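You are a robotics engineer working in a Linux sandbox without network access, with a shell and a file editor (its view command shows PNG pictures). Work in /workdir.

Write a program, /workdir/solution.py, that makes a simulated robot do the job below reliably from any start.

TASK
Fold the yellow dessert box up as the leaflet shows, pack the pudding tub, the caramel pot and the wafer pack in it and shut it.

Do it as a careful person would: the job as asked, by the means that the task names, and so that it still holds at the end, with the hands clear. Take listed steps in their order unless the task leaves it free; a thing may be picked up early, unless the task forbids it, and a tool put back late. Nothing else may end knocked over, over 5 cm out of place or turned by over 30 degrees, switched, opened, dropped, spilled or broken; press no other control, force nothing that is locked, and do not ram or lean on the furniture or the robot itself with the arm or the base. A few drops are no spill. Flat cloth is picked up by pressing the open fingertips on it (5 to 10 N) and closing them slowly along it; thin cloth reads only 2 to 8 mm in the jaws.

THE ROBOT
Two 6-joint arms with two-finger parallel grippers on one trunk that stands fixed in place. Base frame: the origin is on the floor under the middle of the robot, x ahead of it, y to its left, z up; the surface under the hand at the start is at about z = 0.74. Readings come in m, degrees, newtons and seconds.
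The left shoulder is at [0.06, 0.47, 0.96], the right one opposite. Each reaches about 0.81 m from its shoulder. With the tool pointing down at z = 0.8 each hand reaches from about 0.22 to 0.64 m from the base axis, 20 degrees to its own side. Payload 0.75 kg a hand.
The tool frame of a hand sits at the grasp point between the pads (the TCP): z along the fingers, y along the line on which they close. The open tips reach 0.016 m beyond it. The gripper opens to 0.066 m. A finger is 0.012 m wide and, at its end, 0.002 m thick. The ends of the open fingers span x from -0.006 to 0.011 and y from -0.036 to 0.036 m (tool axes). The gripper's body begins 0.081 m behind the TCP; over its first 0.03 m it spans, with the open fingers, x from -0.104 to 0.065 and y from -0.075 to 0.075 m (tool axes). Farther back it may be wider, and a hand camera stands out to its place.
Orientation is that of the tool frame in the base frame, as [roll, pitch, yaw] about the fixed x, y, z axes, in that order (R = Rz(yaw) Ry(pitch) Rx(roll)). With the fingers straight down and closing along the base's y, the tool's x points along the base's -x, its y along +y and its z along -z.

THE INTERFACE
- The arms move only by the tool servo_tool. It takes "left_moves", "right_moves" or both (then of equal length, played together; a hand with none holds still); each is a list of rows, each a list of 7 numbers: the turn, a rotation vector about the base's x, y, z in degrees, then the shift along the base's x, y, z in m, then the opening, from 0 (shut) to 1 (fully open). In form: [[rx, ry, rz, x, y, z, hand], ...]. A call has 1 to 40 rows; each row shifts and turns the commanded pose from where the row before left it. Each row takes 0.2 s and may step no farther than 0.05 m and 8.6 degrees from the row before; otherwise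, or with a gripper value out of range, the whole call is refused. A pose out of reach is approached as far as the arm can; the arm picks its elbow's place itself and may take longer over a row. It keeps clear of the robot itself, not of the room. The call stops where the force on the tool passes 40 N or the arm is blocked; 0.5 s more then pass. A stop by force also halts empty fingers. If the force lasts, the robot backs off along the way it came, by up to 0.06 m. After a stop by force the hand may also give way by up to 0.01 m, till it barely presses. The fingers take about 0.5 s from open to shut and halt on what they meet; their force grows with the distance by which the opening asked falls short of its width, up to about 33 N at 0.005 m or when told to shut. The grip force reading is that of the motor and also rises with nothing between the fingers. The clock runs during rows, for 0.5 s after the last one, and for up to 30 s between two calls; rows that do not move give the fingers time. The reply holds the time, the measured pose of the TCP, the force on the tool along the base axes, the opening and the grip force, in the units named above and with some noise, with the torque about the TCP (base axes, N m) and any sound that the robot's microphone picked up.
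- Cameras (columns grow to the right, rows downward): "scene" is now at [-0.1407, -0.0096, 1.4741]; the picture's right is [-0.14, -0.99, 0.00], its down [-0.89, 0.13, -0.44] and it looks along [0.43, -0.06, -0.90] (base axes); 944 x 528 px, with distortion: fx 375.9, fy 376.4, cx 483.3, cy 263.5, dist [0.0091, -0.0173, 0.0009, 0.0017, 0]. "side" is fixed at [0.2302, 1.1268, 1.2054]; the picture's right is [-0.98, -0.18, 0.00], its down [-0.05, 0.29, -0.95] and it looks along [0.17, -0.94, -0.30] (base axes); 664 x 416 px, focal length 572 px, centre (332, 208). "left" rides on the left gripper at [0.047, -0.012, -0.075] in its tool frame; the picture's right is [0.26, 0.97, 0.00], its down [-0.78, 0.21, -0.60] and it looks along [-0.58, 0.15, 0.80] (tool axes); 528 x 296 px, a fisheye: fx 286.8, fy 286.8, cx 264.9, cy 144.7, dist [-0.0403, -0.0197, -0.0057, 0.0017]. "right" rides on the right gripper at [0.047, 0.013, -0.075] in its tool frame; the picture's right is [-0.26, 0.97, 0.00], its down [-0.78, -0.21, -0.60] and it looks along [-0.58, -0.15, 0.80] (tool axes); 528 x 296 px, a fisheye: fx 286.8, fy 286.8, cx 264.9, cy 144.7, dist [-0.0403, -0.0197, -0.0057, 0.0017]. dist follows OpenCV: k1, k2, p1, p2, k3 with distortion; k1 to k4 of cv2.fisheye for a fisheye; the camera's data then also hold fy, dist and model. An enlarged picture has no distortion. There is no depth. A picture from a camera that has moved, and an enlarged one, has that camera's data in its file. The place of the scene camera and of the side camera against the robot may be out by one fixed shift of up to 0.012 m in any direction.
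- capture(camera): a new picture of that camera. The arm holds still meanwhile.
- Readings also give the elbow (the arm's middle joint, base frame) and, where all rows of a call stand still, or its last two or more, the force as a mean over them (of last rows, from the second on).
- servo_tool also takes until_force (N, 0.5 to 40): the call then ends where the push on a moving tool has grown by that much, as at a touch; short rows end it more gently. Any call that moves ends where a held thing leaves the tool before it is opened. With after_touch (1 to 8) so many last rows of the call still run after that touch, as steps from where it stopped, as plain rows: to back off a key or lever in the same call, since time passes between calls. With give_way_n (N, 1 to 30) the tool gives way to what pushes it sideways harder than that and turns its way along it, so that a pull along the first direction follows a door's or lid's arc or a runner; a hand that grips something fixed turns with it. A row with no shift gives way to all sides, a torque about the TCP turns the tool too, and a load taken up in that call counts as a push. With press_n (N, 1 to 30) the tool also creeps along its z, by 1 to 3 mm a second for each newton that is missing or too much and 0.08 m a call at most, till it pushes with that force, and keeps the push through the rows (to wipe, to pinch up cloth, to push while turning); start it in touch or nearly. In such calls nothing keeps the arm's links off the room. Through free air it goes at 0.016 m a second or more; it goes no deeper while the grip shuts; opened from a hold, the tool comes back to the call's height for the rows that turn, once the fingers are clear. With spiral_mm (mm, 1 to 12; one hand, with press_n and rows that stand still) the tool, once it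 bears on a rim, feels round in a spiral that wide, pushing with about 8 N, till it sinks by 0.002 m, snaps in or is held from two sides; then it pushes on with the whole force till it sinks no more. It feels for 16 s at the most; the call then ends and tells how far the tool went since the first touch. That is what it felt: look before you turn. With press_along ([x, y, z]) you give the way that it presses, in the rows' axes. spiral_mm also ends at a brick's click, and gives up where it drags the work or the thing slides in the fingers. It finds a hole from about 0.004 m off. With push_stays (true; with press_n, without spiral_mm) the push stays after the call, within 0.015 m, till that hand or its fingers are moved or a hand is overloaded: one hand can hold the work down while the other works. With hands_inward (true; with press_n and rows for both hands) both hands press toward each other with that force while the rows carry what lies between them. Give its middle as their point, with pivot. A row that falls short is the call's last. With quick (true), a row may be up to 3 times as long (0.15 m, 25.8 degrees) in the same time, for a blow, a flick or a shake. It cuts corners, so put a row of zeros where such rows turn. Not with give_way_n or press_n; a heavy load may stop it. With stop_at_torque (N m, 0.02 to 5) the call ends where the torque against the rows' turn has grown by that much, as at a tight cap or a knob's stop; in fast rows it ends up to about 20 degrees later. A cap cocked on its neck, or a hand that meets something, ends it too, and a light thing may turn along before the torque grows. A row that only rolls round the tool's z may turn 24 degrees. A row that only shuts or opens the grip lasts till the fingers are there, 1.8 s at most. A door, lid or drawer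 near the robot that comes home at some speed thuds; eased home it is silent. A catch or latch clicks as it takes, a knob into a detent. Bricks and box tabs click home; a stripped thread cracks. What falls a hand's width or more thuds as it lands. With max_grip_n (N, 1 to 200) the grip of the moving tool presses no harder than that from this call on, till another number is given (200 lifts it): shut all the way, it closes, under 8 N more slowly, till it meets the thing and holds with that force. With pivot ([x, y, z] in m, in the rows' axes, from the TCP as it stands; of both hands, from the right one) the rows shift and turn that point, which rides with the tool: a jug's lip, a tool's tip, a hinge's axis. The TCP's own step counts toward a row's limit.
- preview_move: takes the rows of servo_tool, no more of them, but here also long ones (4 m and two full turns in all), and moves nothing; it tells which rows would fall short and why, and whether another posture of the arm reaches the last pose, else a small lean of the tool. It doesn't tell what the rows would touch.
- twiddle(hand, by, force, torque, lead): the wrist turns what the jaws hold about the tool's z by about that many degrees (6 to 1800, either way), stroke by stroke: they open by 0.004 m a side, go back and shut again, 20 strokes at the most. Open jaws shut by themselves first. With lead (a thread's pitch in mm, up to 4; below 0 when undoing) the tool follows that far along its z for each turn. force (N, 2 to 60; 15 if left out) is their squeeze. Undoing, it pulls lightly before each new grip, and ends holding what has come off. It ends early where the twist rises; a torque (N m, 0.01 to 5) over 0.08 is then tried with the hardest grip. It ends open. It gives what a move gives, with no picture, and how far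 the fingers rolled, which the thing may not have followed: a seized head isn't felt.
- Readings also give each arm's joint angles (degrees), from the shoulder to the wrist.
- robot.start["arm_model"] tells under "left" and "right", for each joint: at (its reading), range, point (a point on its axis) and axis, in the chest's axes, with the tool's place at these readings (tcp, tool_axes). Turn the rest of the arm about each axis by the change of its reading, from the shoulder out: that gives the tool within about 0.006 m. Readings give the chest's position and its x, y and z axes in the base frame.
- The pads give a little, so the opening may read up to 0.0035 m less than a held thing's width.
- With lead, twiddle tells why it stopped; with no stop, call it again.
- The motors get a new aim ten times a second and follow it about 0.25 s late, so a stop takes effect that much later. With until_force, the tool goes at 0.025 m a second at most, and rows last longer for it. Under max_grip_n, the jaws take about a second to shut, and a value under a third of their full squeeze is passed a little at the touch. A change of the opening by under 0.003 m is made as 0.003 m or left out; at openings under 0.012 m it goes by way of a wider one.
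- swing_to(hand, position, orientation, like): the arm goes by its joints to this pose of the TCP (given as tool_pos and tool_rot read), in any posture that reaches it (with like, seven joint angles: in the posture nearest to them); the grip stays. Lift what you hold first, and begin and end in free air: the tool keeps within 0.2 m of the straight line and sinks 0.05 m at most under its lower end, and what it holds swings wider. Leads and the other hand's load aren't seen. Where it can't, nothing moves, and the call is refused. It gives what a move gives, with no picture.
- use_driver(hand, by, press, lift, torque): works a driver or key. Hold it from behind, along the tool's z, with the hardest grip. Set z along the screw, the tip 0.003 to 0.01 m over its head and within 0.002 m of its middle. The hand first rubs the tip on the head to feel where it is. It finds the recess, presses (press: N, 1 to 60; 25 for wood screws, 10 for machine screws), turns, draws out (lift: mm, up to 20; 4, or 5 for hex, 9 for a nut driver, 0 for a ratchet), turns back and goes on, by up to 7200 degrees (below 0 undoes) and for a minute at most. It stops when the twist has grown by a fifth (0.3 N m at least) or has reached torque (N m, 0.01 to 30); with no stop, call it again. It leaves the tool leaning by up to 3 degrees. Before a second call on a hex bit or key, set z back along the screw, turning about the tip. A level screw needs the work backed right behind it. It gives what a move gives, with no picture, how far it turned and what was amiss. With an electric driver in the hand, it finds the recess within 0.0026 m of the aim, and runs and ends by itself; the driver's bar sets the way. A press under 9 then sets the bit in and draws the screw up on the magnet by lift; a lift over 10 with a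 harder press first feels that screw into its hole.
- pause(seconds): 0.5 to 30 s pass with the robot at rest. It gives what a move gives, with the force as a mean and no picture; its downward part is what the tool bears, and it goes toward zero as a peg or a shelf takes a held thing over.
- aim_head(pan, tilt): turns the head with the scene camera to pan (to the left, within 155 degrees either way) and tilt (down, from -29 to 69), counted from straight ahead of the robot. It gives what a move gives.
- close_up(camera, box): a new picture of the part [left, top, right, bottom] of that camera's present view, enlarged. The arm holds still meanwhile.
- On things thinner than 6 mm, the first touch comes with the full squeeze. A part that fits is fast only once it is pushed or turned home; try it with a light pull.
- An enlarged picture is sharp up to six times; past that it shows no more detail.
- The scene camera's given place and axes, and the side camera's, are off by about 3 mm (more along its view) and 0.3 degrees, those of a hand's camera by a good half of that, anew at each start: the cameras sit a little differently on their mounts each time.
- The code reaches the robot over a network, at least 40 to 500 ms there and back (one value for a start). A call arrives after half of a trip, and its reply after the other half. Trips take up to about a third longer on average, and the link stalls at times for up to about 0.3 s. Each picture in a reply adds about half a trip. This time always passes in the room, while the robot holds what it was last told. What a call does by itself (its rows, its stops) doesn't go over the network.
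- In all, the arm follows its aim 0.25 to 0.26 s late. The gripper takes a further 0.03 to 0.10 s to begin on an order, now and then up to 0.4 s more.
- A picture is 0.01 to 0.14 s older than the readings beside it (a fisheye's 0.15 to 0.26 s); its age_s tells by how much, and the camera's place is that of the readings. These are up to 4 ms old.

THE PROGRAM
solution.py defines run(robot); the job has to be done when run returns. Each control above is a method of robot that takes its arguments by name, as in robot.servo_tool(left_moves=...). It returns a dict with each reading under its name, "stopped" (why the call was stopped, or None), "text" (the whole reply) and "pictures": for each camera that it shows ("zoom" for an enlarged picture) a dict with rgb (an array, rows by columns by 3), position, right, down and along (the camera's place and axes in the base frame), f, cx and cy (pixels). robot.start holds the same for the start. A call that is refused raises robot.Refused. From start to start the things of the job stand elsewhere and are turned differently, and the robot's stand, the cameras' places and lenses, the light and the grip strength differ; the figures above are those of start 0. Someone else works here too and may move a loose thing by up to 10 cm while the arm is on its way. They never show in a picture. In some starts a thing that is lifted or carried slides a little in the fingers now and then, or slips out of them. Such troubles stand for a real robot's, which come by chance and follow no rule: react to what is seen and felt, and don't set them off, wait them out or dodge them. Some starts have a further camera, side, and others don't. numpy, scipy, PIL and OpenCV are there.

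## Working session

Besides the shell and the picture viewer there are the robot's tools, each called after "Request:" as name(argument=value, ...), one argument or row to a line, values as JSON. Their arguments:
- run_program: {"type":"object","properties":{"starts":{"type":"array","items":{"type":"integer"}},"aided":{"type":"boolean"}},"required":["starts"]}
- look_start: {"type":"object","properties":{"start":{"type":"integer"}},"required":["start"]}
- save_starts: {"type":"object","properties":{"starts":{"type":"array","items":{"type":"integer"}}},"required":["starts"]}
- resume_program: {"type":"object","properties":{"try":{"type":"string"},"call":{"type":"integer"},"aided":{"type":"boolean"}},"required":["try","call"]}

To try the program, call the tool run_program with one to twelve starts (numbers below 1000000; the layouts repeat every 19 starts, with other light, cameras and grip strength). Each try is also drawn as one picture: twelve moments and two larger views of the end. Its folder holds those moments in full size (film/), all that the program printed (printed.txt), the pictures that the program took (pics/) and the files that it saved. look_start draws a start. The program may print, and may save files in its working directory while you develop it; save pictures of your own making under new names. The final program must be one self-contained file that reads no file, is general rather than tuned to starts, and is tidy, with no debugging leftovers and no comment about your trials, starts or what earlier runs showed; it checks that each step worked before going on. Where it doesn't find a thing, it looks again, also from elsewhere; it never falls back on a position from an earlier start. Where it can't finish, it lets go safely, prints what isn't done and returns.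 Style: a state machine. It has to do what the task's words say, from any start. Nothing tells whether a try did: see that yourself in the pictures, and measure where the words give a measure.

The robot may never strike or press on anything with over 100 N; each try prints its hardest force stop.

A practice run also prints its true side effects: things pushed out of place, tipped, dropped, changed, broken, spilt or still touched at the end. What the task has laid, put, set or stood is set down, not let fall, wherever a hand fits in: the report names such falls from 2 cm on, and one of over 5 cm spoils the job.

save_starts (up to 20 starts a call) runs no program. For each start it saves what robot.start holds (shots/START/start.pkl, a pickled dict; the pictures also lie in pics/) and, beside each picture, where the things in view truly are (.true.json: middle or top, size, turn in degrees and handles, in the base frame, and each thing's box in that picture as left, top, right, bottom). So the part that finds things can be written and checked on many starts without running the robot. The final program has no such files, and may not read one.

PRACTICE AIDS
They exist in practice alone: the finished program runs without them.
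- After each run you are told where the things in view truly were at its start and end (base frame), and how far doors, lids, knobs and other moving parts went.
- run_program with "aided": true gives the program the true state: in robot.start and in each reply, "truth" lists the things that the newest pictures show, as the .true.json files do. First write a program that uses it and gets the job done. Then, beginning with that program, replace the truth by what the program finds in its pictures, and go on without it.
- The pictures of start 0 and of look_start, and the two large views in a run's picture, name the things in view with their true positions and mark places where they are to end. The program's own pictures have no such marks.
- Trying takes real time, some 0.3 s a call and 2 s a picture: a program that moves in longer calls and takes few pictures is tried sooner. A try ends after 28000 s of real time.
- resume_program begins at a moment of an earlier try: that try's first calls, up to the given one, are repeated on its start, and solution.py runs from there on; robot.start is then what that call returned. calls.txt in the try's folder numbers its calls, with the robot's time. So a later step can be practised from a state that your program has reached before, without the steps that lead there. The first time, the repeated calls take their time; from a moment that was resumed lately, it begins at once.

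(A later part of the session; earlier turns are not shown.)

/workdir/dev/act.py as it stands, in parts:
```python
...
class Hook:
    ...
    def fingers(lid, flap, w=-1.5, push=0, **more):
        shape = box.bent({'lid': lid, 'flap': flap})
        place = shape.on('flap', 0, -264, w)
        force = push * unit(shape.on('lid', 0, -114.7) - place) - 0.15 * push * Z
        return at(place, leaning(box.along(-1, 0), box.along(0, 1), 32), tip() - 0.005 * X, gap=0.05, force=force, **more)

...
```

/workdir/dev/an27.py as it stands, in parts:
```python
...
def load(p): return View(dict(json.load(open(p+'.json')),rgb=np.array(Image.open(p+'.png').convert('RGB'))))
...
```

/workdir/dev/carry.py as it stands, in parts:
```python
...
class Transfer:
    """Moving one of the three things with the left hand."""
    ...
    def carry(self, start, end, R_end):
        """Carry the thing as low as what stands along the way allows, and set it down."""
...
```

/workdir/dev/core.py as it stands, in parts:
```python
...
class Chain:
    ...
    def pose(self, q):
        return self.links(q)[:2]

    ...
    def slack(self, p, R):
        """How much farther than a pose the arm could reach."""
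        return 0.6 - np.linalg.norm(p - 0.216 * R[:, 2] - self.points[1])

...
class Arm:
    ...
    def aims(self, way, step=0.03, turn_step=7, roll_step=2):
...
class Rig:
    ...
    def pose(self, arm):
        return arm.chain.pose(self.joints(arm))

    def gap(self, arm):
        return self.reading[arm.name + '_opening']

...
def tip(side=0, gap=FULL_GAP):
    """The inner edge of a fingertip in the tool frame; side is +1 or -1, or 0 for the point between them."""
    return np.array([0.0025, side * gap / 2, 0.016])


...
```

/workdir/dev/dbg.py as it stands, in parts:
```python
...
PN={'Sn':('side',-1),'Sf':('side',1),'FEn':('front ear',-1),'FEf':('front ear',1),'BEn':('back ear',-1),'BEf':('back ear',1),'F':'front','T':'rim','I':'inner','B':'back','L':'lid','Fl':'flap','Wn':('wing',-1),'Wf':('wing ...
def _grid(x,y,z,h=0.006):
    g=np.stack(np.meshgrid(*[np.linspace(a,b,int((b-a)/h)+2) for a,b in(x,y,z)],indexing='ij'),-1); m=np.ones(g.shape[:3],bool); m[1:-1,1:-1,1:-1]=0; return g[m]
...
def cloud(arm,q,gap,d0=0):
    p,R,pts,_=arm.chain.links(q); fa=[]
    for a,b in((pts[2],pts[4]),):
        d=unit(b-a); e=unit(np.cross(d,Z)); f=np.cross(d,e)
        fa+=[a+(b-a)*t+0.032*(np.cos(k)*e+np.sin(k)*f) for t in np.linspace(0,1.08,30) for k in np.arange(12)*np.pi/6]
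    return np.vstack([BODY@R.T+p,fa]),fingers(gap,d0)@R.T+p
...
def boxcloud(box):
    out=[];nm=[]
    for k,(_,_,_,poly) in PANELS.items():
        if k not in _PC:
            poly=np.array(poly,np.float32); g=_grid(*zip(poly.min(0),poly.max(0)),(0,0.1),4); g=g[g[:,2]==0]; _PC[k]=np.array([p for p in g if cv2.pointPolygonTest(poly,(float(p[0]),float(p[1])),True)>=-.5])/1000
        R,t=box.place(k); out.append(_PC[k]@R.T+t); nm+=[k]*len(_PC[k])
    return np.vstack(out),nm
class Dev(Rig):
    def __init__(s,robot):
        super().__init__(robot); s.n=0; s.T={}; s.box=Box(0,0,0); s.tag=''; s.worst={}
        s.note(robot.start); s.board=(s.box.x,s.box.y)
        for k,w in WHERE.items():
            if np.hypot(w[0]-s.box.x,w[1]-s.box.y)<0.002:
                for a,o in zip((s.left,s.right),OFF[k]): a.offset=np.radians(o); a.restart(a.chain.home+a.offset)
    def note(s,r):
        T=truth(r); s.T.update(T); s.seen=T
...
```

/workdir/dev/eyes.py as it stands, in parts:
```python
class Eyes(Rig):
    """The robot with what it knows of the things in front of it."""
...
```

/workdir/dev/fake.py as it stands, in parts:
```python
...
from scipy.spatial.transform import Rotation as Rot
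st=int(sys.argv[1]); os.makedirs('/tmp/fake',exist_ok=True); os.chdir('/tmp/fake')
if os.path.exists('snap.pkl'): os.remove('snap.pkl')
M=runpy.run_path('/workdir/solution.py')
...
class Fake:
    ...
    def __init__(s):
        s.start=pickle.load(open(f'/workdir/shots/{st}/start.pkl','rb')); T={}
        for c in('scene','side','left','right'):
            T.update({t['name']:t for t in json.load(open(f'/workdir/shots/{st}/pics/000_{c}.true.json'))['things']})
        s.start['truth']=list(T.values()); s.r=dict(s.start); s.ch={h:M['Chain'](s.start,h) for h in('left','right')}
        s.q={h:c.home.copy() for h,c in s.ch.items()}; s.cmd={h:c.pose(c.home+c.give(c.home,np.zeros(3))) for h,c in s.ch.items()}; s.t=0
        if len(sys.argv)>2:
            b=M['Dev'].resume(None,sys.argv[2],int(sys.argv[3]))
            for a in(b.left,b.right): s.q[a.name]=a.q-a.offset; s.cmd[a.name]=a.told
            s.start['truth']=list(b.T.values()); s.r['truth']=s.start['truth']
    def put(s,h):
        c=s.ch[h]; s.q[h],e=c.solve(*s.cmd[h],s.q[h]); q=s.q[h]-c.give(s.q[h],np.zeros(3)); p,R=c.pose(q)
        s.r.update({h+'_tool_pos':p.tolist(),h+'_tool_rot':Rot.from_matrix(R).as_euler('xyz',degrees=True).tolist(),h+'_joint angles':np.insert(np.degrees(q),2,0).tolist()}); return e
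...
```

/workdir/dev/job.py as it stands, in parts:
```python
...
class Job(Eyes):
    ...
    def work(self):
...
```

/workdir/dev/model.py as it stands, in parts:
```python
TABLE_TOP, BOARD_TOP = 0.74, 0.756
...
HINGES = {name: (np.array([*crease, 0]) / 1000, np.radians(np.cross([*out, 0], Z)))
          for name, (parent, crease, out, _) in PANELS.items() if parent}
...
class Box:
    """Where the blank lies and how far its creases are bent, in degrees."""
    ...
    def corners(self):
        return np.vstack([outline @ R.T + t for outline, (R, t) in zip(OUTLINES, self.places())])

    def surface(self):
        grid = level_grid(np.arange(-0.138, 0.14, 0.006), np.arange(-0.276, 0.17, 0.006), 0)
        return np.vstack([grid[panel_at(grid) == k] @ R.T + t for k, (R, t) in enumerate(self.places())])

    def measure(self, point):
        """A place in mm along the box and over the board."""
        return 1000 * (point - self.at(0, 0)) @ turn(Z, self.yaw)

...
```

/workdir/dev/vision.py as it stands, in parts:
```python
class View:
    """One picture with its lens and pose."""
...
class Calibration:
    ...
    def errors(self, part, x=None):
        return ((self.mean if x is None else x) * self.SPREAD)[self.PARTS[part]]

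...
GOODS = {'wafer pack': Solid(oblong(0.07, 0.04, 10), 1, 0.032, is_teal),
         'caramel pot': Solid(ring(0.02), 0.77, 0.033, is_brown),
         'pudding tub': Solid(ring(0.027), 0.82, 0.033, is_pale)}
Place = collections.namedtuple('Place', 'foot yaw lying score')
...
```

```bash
        return self.obstacles[near, 2].max(initial=least)

    def carry(self, start, end, R_end):
        """Carry the thing as low as what stands along the way allows, and set it down."""
        rig, arm, R = self.rig, self.arm, self.arm.R
        if not self.holds():
            raise Setback(f'the fingers missed the {self.name}')
        shares, swivel = np.linspace(0, 1, int(np.linalg.norm(end - start) / 0.02) + 2), log_rot(R_end @ R.T)
        feet = start + shares[:, None] * (end - start)
        heights = [self.height_near(foot, rig.floor(foot, 0.06)) + 0.012 + 0.02 * self.place.lying for foot in feet]
        feet[:, 2] = [max(heights[max(i - 1, 0):i + 2]) for i in range(len(feet))]
        rig.move(arm, *[self.putting(exp_rot(swivel * t) @ R, foot) for t, foot in zip(shares, feet)], step=0.022)
        rig.settle(arm)
        rig.move(arm, self.putting(R_end, end - 0.001 * Z), step=0.01, wait=1)
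        rig.settle(arm, within=0.002, tries=2)

    def release(self):
        arm = self.arm
        arm.load = None
        self.rig.move(arm, dict(gap=self.solid.width + 0.009, rows=1), dict(rows=4), dict(p=arm.p - 0.03 * arm.R[:, 2], step=0.012))
E
python - <<'E'
s=open('/workdir/dev/carry.py').read()
s=s.replace("        R_end = self.take(R, gap) @ R_end\n","        self.take(R, gap)\n").replace("        arm.load = self.name\n        return np.eye(3)\n","        arm.load = self.name\n")
open('/workdir/dev/carry.py','w').write(s)
s=open('/workdir/dev/core.py').read().replace("from scipy.spatial.transform","from scipy.spatial import cKDTree\nfrom scipy.spatial.transform"); open('/workdir/dev/core.py','w').write(s)
E
cat > job.py <<'E'


class GiveUp(Exception):
    """A step has failed too often."""


SIDES = [('side', NEAR), ('side', FAR)]
WINGS = [('wing', NEAR), ('wing', FAR)]


class Job(Eyes):
    """The state machine. A state judges by the last look whether its step is done, and then returns the next state.
    Otherwise it acts and returns nothing: the hands let go, the robot looks, and the same state judges again."""

    def __init__(self, robot):
        super().__init__(robot)
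        self.state, self.interrupted = 'survey', None
        self.tries, self.reviewed, self.calibrations = collections.Counter(), False, 0

    def work(self):
        try:
            while self.state != 'done':
                self.step()
            print('The box is folded, packed and shut.')
        except GiveUp as reason:
            print(f'Not done: {self.state.replace("_", " ")} and all that follows ({reason}).')
            with contextlib.suppress(Setback):
                self.withdraw()

    def step(self):
        try:
            if not self.reviewed:
                self.review()
            if self.state in self.NEED_ROOM and self.in_the_way():
                self.state, self.interrupted = 'clear_space', self.state
            self.reviewed = False
            following = getattr(self, self.state)()
            if following:
                self.state, self.reviewed = following, True
        except Setback as setback:
            print(f'{self.state}: {setback}')
            self.attempt('recover', 25)

    def attempt(self, what, limit=4):
        """Count a try at something, and tell how many went before it."""
        self.tries[what] += 1
        if self.tries[what] > limit:
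            raise GiveUp(f'{limit} tries to {what} were not enough')
        return self.tries[what] - 1

    def withdraw(self):
        let_go(self, self.left, self.right)
        park(self, self.left, self.right)

    def review(self):
        self.withdraw()
        if self.board:
            self.look_at_box()
            if self.state in ('clear_space', 'pack', *self.NEED_ROOM):
                self.look_at_goods()

    def slack_creases(self, creases, least):
        return [crease for crease in creases if self.box.bends[crease] < least]

    def middle(self, y):
        """The x of the board's middle line at a y."""
        return self.board.foot[0] - np.tan(np.radians(self.board.yaw)) * (y - self.board.foot[1])

    def is_at(self, goal, dx, dy, turned=5):
        return abs(self.box.x - goal.x) < dx and abs(self.box.y - goal.y) < dy and abs(self.box.yaw - goal.yaw) < turned

    def station(self, x, y):
        """The box at a working place, but farther off if the board is, and then farther left to stay in the left hand's reach."""
        farther = max(self.middle(y) - 0.465, 0)
        return Box(x + farther, y + 0.9 * farther, 0, self.box.bends)

    def in_the_way(self):
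        return [name for name, place in self.goods.items() if GOODS[name].surface(place)[:, 1].min() < ROOM]

    def set_aside(self, names):
        """Set one of these things aside, or else the thing that stands closest to them."""
        others = sorted(set(self.goods) - set(names), key=lambda other: np.linalg.norm(self.goods[other].foot - self.goods[names[0]].foot))
        if not any(Transfer(self, name).set_aside() for name in [*names, *others[:1]]):
            raise Setback(f'there is no way to take the {names[0]}')

    # The states, in their order.

    NEED_ROOM = 'overhang', 'bring_front_near', 'fold_front_ears', 'raise_front_wall', 'bring_tray_near'

    def survey(self):
        if self.board:
            return 'clear_space'
        self.attempt('find the box')
        self.search_blank()
        self.calibrate()
        self.look_at_board()
        self.look_at_goods()

    def clear_space(self):
        if not self.in_the_way():
            return self.interrupted or 'overhang'
        self.attempt('clear space', 12)
        self.set_aside(sorted(self.in_the_way(), key=lambda name: -self.goods[name].foot[1]))

    def overhanging(self):
        """The side that can be reached from below when it sticks out over the board's edge."""
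        return NEAR if self.middle(-0.075) > 0.418 else FAR

    def overhang(self):
        middle = self.middle(-0.075)
        x = np.clip(0.405, middle - 0.058, middle - 0.038) if self.overhanging() == NEAR else middle + 0.038
        goal = Box(x, -0.075, self.board.yaw, self.box.bends)
        if self.is_at(goal, 0.005, 0.012, 3):
            return 'calibrate_again'
        self.attempt('slide the blank over the edge', 6)
        drag(self, self.right, goal, -10, 15)

    def calibrate_again(self):
        if self.loose:
            return 'prime_side'
        self.attempt('calibrate', 3)
        self.calibrate()
        self.look_at_board()
        self.loose = list(SIDES)

    def prime_side(self):
        s = -self.overhanging()
        if self.box.bends['side', s] > 5:
            return 'fold_sides'
        if abs(self.on_board(self.box.at(0, 0))[0]) < 0.031:
            return 'overhang'
        prime_side(self, s, 38 + 5 * self.attempt('bend a side up'))

    def fold_sides(self):
        sides = self.slack_creases(SIDES, 66)
        if not sides:
            return 'fold_back_ears'
        s = self.overhanging() if len(sides) > 1 else sides[0][1]
        more = 3 * self.attempt(f'fold side {s}')
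        hold(self, self.left, -20, 40, 28)
        fold_side(self, s, (10 if s == NEAR else 15) + more)

    def fold_back_ears(self):
        ears = [('back ear', FAR), ('back ear', NEAR)]
        self.loose = SIDES + ears
        if not (ears := self.slack_creases(ears, 68)):
            return 'bring_front_near'
        self.attempt('fold the back ears')
        hold(self, self.left, -20, 40, 28)
        for ear in ears:
            fold_ear(self, self.right, ear, 15)

    def bring_front_near(self):
        goal = self.station(0.4, -0.045)
        if self.is_at(goal, 0.008, 0.01):
            return 'fold_front_ears'
        self.attempt('slide the blank to the left', 6)
        drag(self, self.right, goal, -10, 15)

    def fold_front_ears(self):
        ears = [('front ear', FAR), ('front ear', NEAR)]
        self.loose = SIDES + ears + [('back ear', FAR), ('back ear', NEAR)]
        if not (ears := self.slack_creases(ears, 68)):
            return 'stand_far_side'
        self.attempt('fold the front ears')
        hold(self, self.right, 0, -38, 26, towards=(0, -1))
        for ear in ears:
            fold_ear(self, self.left, ear, 22 if ear[1] == FAR else 15)

    def stand_far_side(self):
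        if self.box.bends['side', FAR] > 78 or self.tries['stand the far side up'] % 3 == 2:
            return 'raise_front_wall'
        self.attempt('stand the far side up', 8)
        hold(self, self.right, 0, -38, 26, towards=(0, -1))
        grip_side(self, self.left, FAR, 25)

    def raise_front_wall(self):
        self.loose = list(dict.fromkeys(self.loose + ['front', 'rim', 'inner']))
        if self.box.bends['front'] > 28:
            return 'roll_front_wall'
        self.attempt('raise the front wall')
        raise_front(self)

    def roll_front_wall(self):
        if self.box.bends['front'] > 78 and self.box.bends['rim'] + self.box.bends['inner'] > 160:
            return 'seat_tabs'
        self.attempt('roll the inner wall')
        self.heard = ''
        roll_front(self)

    def seat_tabs(self):
        self.box.bends.update({'front': 90, 'rim': 85, 'inner': 95, **{(part, s): 90 for part in ('side', 'front ear') for s in (NEAR, FAR)}})
        self.loose = [('back ear', FAR), ('back ear', NEAR), 'back', 'lid']
        if self.heard.count('click') > 1 or self.tries['seat the tabs'] > 1:
            return 'raise_back_wall'
        press_rim(self, 20, 15 + 6 * self.attempt('seat the tabs'))

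    def raise_back_wall(self):
        if self.box.bends['back'] > 18:
            return 'fold_wings'
        self.attempt('raise the back wall')
        raise_back(self)

    def fold_wings(self):
        self.loose = ['back', 'lid', 'flap', *WINGS]
        if not (wings := self.slack_creases(WINGS, 80)):
            return 'fold_flap'
        s = wings[0][1]
        self.attempt(f'fold wing {s}', 6)
        hold(self, self.left, 0, -30, 22, towards=(0, 1), force=22, gap=0.06)
        (turn_wing if self.box.bends['wing', s] < 40 else pinch_wing)(self, s)

    def fold_flap(self):
        if self.box.bends['flap'] > 46:
            return 'bring_tray_near'
        top = 112 + 5 * self.attempt('fold the flap')
        hold(self, self.left, 0, -30, 22, towards=(0, 1), force=22, gap=0.06)
        fold_flap(self, top)

    def bring_tray_near(self):
        goal = self.station(0.39, -0.005)
        if self.is_at(goal, 0.01, 0.01, 6):
            return 'pack'
        self.attempt('slide the tray to the left', 6)
        drag(self, self.left, goal, -30, 22)

    def is_packed(self, name):
        place = self.goods[name]
        extent = np.abs(self.box.measure(GOODS[name].surface(place))[:, :2]).max(0)
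        return not place.lying and (extent < (84, 52)).all() and np.linalg.norm(self.box.measure(place.foot)[:2] - SLOTS[name]) < 12

    def pack(self):
        for name in GOODS:
            if name not in self.goods:
                raise Setback(f'the {name} is nowhere to be seen')
            if not self.is_packed(name):
                self.attempt(f'pack the {name}', 6)
                if not Transfer(self, name).pack():
                    self.set_aside([name])
                return None
        return 'shut_lid'

    def shut_lid(self):
        self.loose = ['back', 'lid', 'flap']
        if self.box.bends['back'] > 80 and self.box.bends['lid'] > 82:
            return 'done'
        self.attempt('shut the lid')
        press_rim(self, 35, 10)
        raise_lid(self)
        self.move(self.left, dict(force=0 * Z, rows=2), dict(p=self.left.p + 0.04 * Y + 0.025 * Z))
        park(self, self.left)
        self.look_at_box()
        tuck_flap(self)
        hold(self, self.left, 0, 48, 25, towards=(0, 1), force=15, gap=0.05, height=51)
        let_go(self, self.right)
        park(self, self.right)


def run(robot):
    Job(robot).work()
E
sed -i 's/^import copy/import contextlib\nimport copy/' core.py
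```

```text
(no output)
```

```bash
cd /workdir/dev; python - <<'E'
old=open('dbg_v1.py').read()
geo=old[old.index('def _grid'):old.index('class Dev')]
open('dbg.py','w').write('''

import pickle, os, time
np.set_printoptions(precision=1, suppress=True, linewidth=200)
DRY=bool(os.environ.get('DRYRUN')); WATCH=(); STOP=None; RESUME=None; CAM='scene'; AID=False
SH={'right side':'Sn','left side':'Sf','right front ear':'FEn','left front ear':'FEf','right back ear':'BEn','left back ear':'BEf','front wall':'F','wall top':'T','inner wall':'I','back wall':'B','lid':'L','lid flap':'Fl','right lid wing':'Wn','left lid wing':'Wf'}
PN={'Sn':('side',-1),'Sf':('side',1),'FEn':('front ear',-1),'FEf':('front ear',1),'BEn':('back ear',-1),'BEf':('back ear',1),'F':'front','T':'rim','I':'inner','B':'back','L':'lid','Fl':'flap','Wn':('wing',-1),'Wf':('wing',1)}
NP={v:k for k,v in PN.items()}
def truth(r): return {t['name'].replace('yellow dessert box ',''):t for t in r.get('truth',[])}
def LOG(*a):
    with open('log.txt','a') as f: print(*a,file=f)
def packview(v): return dict(v.__dict__,rgb=cv2.imencode('.png',np.uint8(v.rgb))[1])
'''+geo+'''
class Dev(Job):
    def __init__(s,robot):
        super().__init__(robot); s.n=0; s.T={}; s.seen={}; s.worst={}; s.last=None; s.inwatch=False; s.t0=time.time(); s.T.update(truth(robot.start)); s.bias=np.zeros(2)
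        if RESUME:
            with open(f'/workdir/runs/{RESUME[0]}/snap.pkl','rb') as f:
                while (d:=pickle.load(f))['n']!=RESUME[1]: pass
            def obj(c,d): o=c.__new__(c); o.__dict__.update(d); return o
            s.__dict__.update(d); s.box=Box(**d['box']); s.calibration=obj(Calibration,d['calibration']); s.scene=obj(View,d['scene'])
            s.board=Place(*d['board']); s.goods={k:Place(*v) for k,v in d['goods'].items()}
            for h in('left','right'): a=obj(Arm,d[h]); a.chain=obj(Chain,a.chain); a.nominal=obj(Chain,a.nominal); setattr(s,h,a)
            s.pics={k:dict(v,rgb=np.zeros((296,528,3))) for k,v in d['pics'].items()}; robot.start['pictures'].update(s.pics)
        else: s.pics={k:dict(v,rgb=None) for k,v in robot.start['pictures'].items() if k!='scene'}
    def snap(s):
        if not s.board: return
        d={k:v for k,v in s.__dict__.items() if k not in('robot','last')}; d['reading']={k:v for k,v in s.reading.items() if k!='pictures'}
        d.update(box=s.box.__dict__,calibration=s.calibration.__dict__,scene=dict(s.scene.__dict__,rgb=None),board=tuple(s.board),goods={k:tuple(v) for k,v in s.goods.items()})
        for a in s.left,s.right: d[a.name]=dict(a.__dict__,path=None,chain=a.chain.__dict__,nominal=a.nominal.__dict__)
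        with open('snap.pkl','ab') as f: pickle.dump(d,f)
    def call(s,tool,**k):
        s.n+=1; r=super().call(tool,**k)
        if r.get('pictures') and 'truth' in r: s.seen=truth(r); s.T.update(s.seen)
        for h in re.findall(r'heard: (.*)',r['text']): LOG('   ~',s.n,h[:100])
        if r['stopped'] or 'out of reach' in r['text']: LOG('   !',s.n,r['stopped'] or [l for l in r['text'].split('\\n') if 'out of reach' in l][0][:300])
        return r
    def truebox(s):
        b=s.seen.get('yellow dessert box')
        return b and Box(*b['centre'][:2],b['yaw']%360-180,{k:np.nan for k in HINGES}|{PN[SH[k]]:t['now'] for k,t in s.seen.items() if k in SH and 'now' in t})
    def withdraw(s):
        super().withdraw(); s.snap()
    def step(s):
        if s.state==STOP: s.state='done'; return
        st=s.state; super().step()
        if DRY:
            w=[f'{a}:{k}={v[0]*1000:.0f}{v[1]}' for (a,k),v in s.worst.items() if v[0]<(0.008 if k in('hand','deck','reach') else 0.004)]
            if w: print('HIT',st,' '.join(w))
            s.worst={}
    def attempt(s,what,limit=4):
        k=super().attempt(what,limit); LOG('>',what,k or ''); return k
    def close_up(s,*a,**k): s.last=super().close_up(*a,**k); return s.last
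    def look_at_box(s):
        if DRY: return
        guess=s.box; n=s.n; t=time.process_time()
        try: super().look_at_box()
        finally:
            b=s.box; tb=s.truebox(); f=lambda k:f'{NP[k]}={b.bends[k]:.0f}'+(f'/{tb.bends[k]:.0f}' if tb else '')
            LOG(f'[{n}] {s.state} {b.x:.3f} {b.y:.3f} {b.yaw:.1f}',f'd{np.array([b.x-tb.x,b.y-tb.y])*1000-s.bias} y{tb.yaw:.0f}' if tb else '',*map(f,s.loose),*[f'({NP[k]}{v:.0f})' for k,v in tb.bends.items() if k not in s.loose and abs(v-b.bends[k])>5] if tb else '')
            with open('looks.pkl','ab') as f: pickle.dump(('box',n,s.state,packview(s.last),guess.__dict__,list(s.loose),tb and tb.__dict__,s.bias,s.seen),f)
    def tell(s,k,p):
        t=s.seen.get(k); return f'{k[:3]}({p.foot[0]:.3f},{p.foot[1]:.3f}{",L" if p.lying else ""}) s{p.score:.2f}'+(f' d{(p.foot[:2]-t["centre"][:2])*1000-s.bias}' if t else '')
    def look_at_goods(s):
        if DRY:
            if not s.goods: s.goods={k:Place(np.r_[t['centre'][:2],t['foot_top_z'][0]],90 if t['tilt']>45 else t['yaw'],t['tilt']>45,1) for k,t in s.T.items() if k in GOODS}
            return
        old={k:p.foot for k,p in s.goods.items()}; super().look_at_goods()
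        new=[s.tell(k,p) for k,p in s.goods.items() if k not in old or np.linalg.norm(p.foot-old[k])>0.002 or s.state=='pack']+[k+' MISSING' for k in GOODS if k not in s.goods]
        if new:
            LOG('    ',*new)
            with open('looks.pkl','ab') as f: pickle.dump(('goods',s.n,s.state,packview(s.last),s.box.__dict__,tuple(s.board),s.table_end,s.bias,s.seen),f)
    def find_again(s,view,name,reach=0.016):
        if DRY: return s.goods[name]
        p=super().find_again(view,name,reach)
        if view.fisheye:
            LOG('     hand:',p and f'{s.tell(name,p)} moved{(p.foot-s.goods[name].foot)[:2]*1000}')
            with open('looks.pkl','ab') as f: pickle.dump(('hand',s.n,name,packview(view),tuple(s.goods[name]),s.bias,s.seen),f)
        return p
    def search_blank(s):
        if not DRY: return super().search_blank()
        b=s.T['yellow dessert box']; s.box=Box(*b['centre'][:2],b['yaw']%360-180); s.scene=View(s.robot.start['pictures']['scene'])
    def calibrate(s):
        if DRY: return
        super().calibrate(); b=s.T.get('yellow dessert box'); c=s.calibration
        if b: s.bias=(np.array([s.box.x,s.box.y])-b['centre'][:2])*1000
        LOG('   cal bias',s.bias,'res',len(c.log),max(c.log),*[(np.degrees(c.errors(h)[:6]),c.errors(h)[6:9]*1000) for h in('left','right')])
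    def look_at_board(s):
        if DRY: t=s.T['white prep board']; s.board=Place(np.r_[t['centre'][:2],TABLE_TOP],t['yaw']+90,False,1); s.table_end=0.58; return
        super().look_at_board(); t=s.seen.get('white prep board'); LOG(f'   board {s.board.foot[:2]*1000} {s.board.yaw:.1f} s{s.board.score:.2f} end {s.table_end:.3f}',(s.board.foot[:2]-t['centre'][:2])*1000-s.bias if t else '')
    def err(s,a):
        p,R=s.pose(a); r=s.reading
        return f"{a.name[0]}@{s.box.measure(a.p+a.R@tip()).round().astype(int)} e{np.round((p-a.p)*1000).astype(int)} F{np.round(r[a.name+'_contact_force']).astype(int)} g{1000*s.gap(a):.1f}"
    def play(s,aims,wait=0,**o):
        super().play(aims,wait,**o)
        if DRY:
            for a in aims:
                if len(aims[a])>1: s.check(a)
        elif s.state in WATCH and not o.get('quick') and max(map(len,aims.values()))>1:
            Eyes.close_up(s,s.box.corners()); tb=s.truebox()
            LOG(f'   .{s.n}',*[s.err(a) for a in(s.left,s.right) if not a.parked],f'box {tb.x:.3f} {tb.y:.3f} {tb.yaw:.0f}' if tb else '',*[f'{NP[k]}{v:.0f}' for k,v in tb.bends.items() if k in s.loose] if tb else '')
    def check(s,arm):
        o=s.left if arm is s.right else s.right; O=cKDTree(np.vstack(cloud(o,o.q,o.gap))); BC=None
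        if s.box: bc,nm=boxcloud(s.box); BC=cKDTree(bc)
        else: return
        G={k:cKDTree(GOODS[k].surface(p)) for k,p in s.goods.items() if not(arm.load or s.state in('pack','clear_space'))}
        for q,p,R,f,g in arm.path:
            body,fi=cloud(arm,q,g,0.06); al=np.vstack([body,fingers(g)@R.T+p]); d,i=BC.query(np.vstack([body,fi]),distance_upper_bound=0.02); j=d.argmin()
            vals={'hand':O.query(al,distance_upper_bound=0.02)[0].min(),'board':body[:,2].min()-BOARD_TOP-0.01,'deck':np.maximum(al[:,0]-0.19,al[:,2]-0.833).min(),
                  'reach':arm.chain.slack(p,R)+0.003,'lim':np.degrees(np.minimum(q-arm.chain.limits[:,0],arm.chain.limits[:,1]-q)[[0,1,3,4,5]].min())/1000,'wrist':np.degrees(q[4])/1000-0.015}
            for k,t in G.items(): vals[k[:3]]=t.query(al,distance_upper_bound=0.02)[0].min()-0.004
            if d[j]<1: vals[NP.get(nm[i[j]],'base')]=d[j]
            for k,v in vals.items():
                key=(arm.name[0],k); s.worst[key]=min(s.worst.get(key,(1,)),(v,'@%d,%d,%d'%tuple(s.box.measure(p))))
if DRY: Transfer.holds=lambda s:True
def run(robot):
    j=Dev(robot); j.work(); LOG('END',j.state,j.n,round(time.time()-j.t0)); print(j.state,j.n,{k:v for k,v in j.tries.items() if v>1})
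''')
s=open('fake.py').read()
a=s.index("        if len(sys.argv)>2:"); b=s.index("    def put(")
s=s[:a]+"""        if M['RESUME']:
            b=M['Dev'](s)
            for a in(b.left,b.right): s.q[a.name]=a.q-a.offset; s.cmd[a.name]=a.told
"""+s[b:]
s=s.replace("if os.path.exists('snap.pkl'): os.remove('snap.pkl')","[os.remove(f) for f in('snap.pkl','log.txt') if os.path.exists(f)]").replace("os.makedirs('/tmp/fake',exist_ok=True); os.chdir('/tmp/fake')","os.makedirs(f'/tmp/fake{st}',exist_ok=True); os.chdir(f'/tmp/fake{st}')")
s=s.replace("T={}\n","T={}; s.Refused=Refused\n")
open('fake.py','w').write(s)
E
cat > b.sh <<'E'
#!/bin/bash
# b.sh 'python settings' : build the dev solution
cd /workdir/dev; echo "$1" > /tmp/set.py; cat core.py model.py vision.py eyes.py act.py carry.py job.py dbg.py /tmp/set.py > ../solution.py; python -m pyflakes ../solution.py 2>/dev/null | head; python -c "compile(open('../solution.py').read(),'s','exec')"
E
cat > dry.sh <<'E'
#!/bin/bash
cd /workdir/dev; echo $1 | tr ' ' '\n' | xargs -P2 -I{} sh -c 'OMP_NUM_THREADS=1 DRYRUN=1 python fake.py {} > /tmp/dry{}.txt 2>&1'; for k in $1; do echo "-- $k"; uniq /tmp/dry$k.txt | cut -c1-220 | head -${N:-20}; done
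E
chmod +x b.sh dry.sh; ./b.sh; time ./dry.sh "3"
```

```text
-- 3
HIT prime_side l:deck=0@-122,34,11
HIT fold_sides r:deck=6@-118,-39,14
HIT fold_wings r:Fl=0@-68,-161,100
HIT fold_wings r:Fl=0@68,-161,100
HIT fold_flap r:hand=0@2,-152,127
HIT bring_tray_near l:T=3@-10,18,16
HIT pack l:reach=5@46,18,190
HIT pack l:reach=-3@-17,-22,190
HIT shut_lid r:Fl=0@2,-63,64 r:L=1@2,-80,81 l:Fl=1@0,62,70
The box is folded, packed and shut.
done 345 {'seat the tabs': 2, 'fold wing -1': 2, 'fold wing 1': 2}
real	0m22.683s
user	0m21.345s
sys	0m0.258s
```

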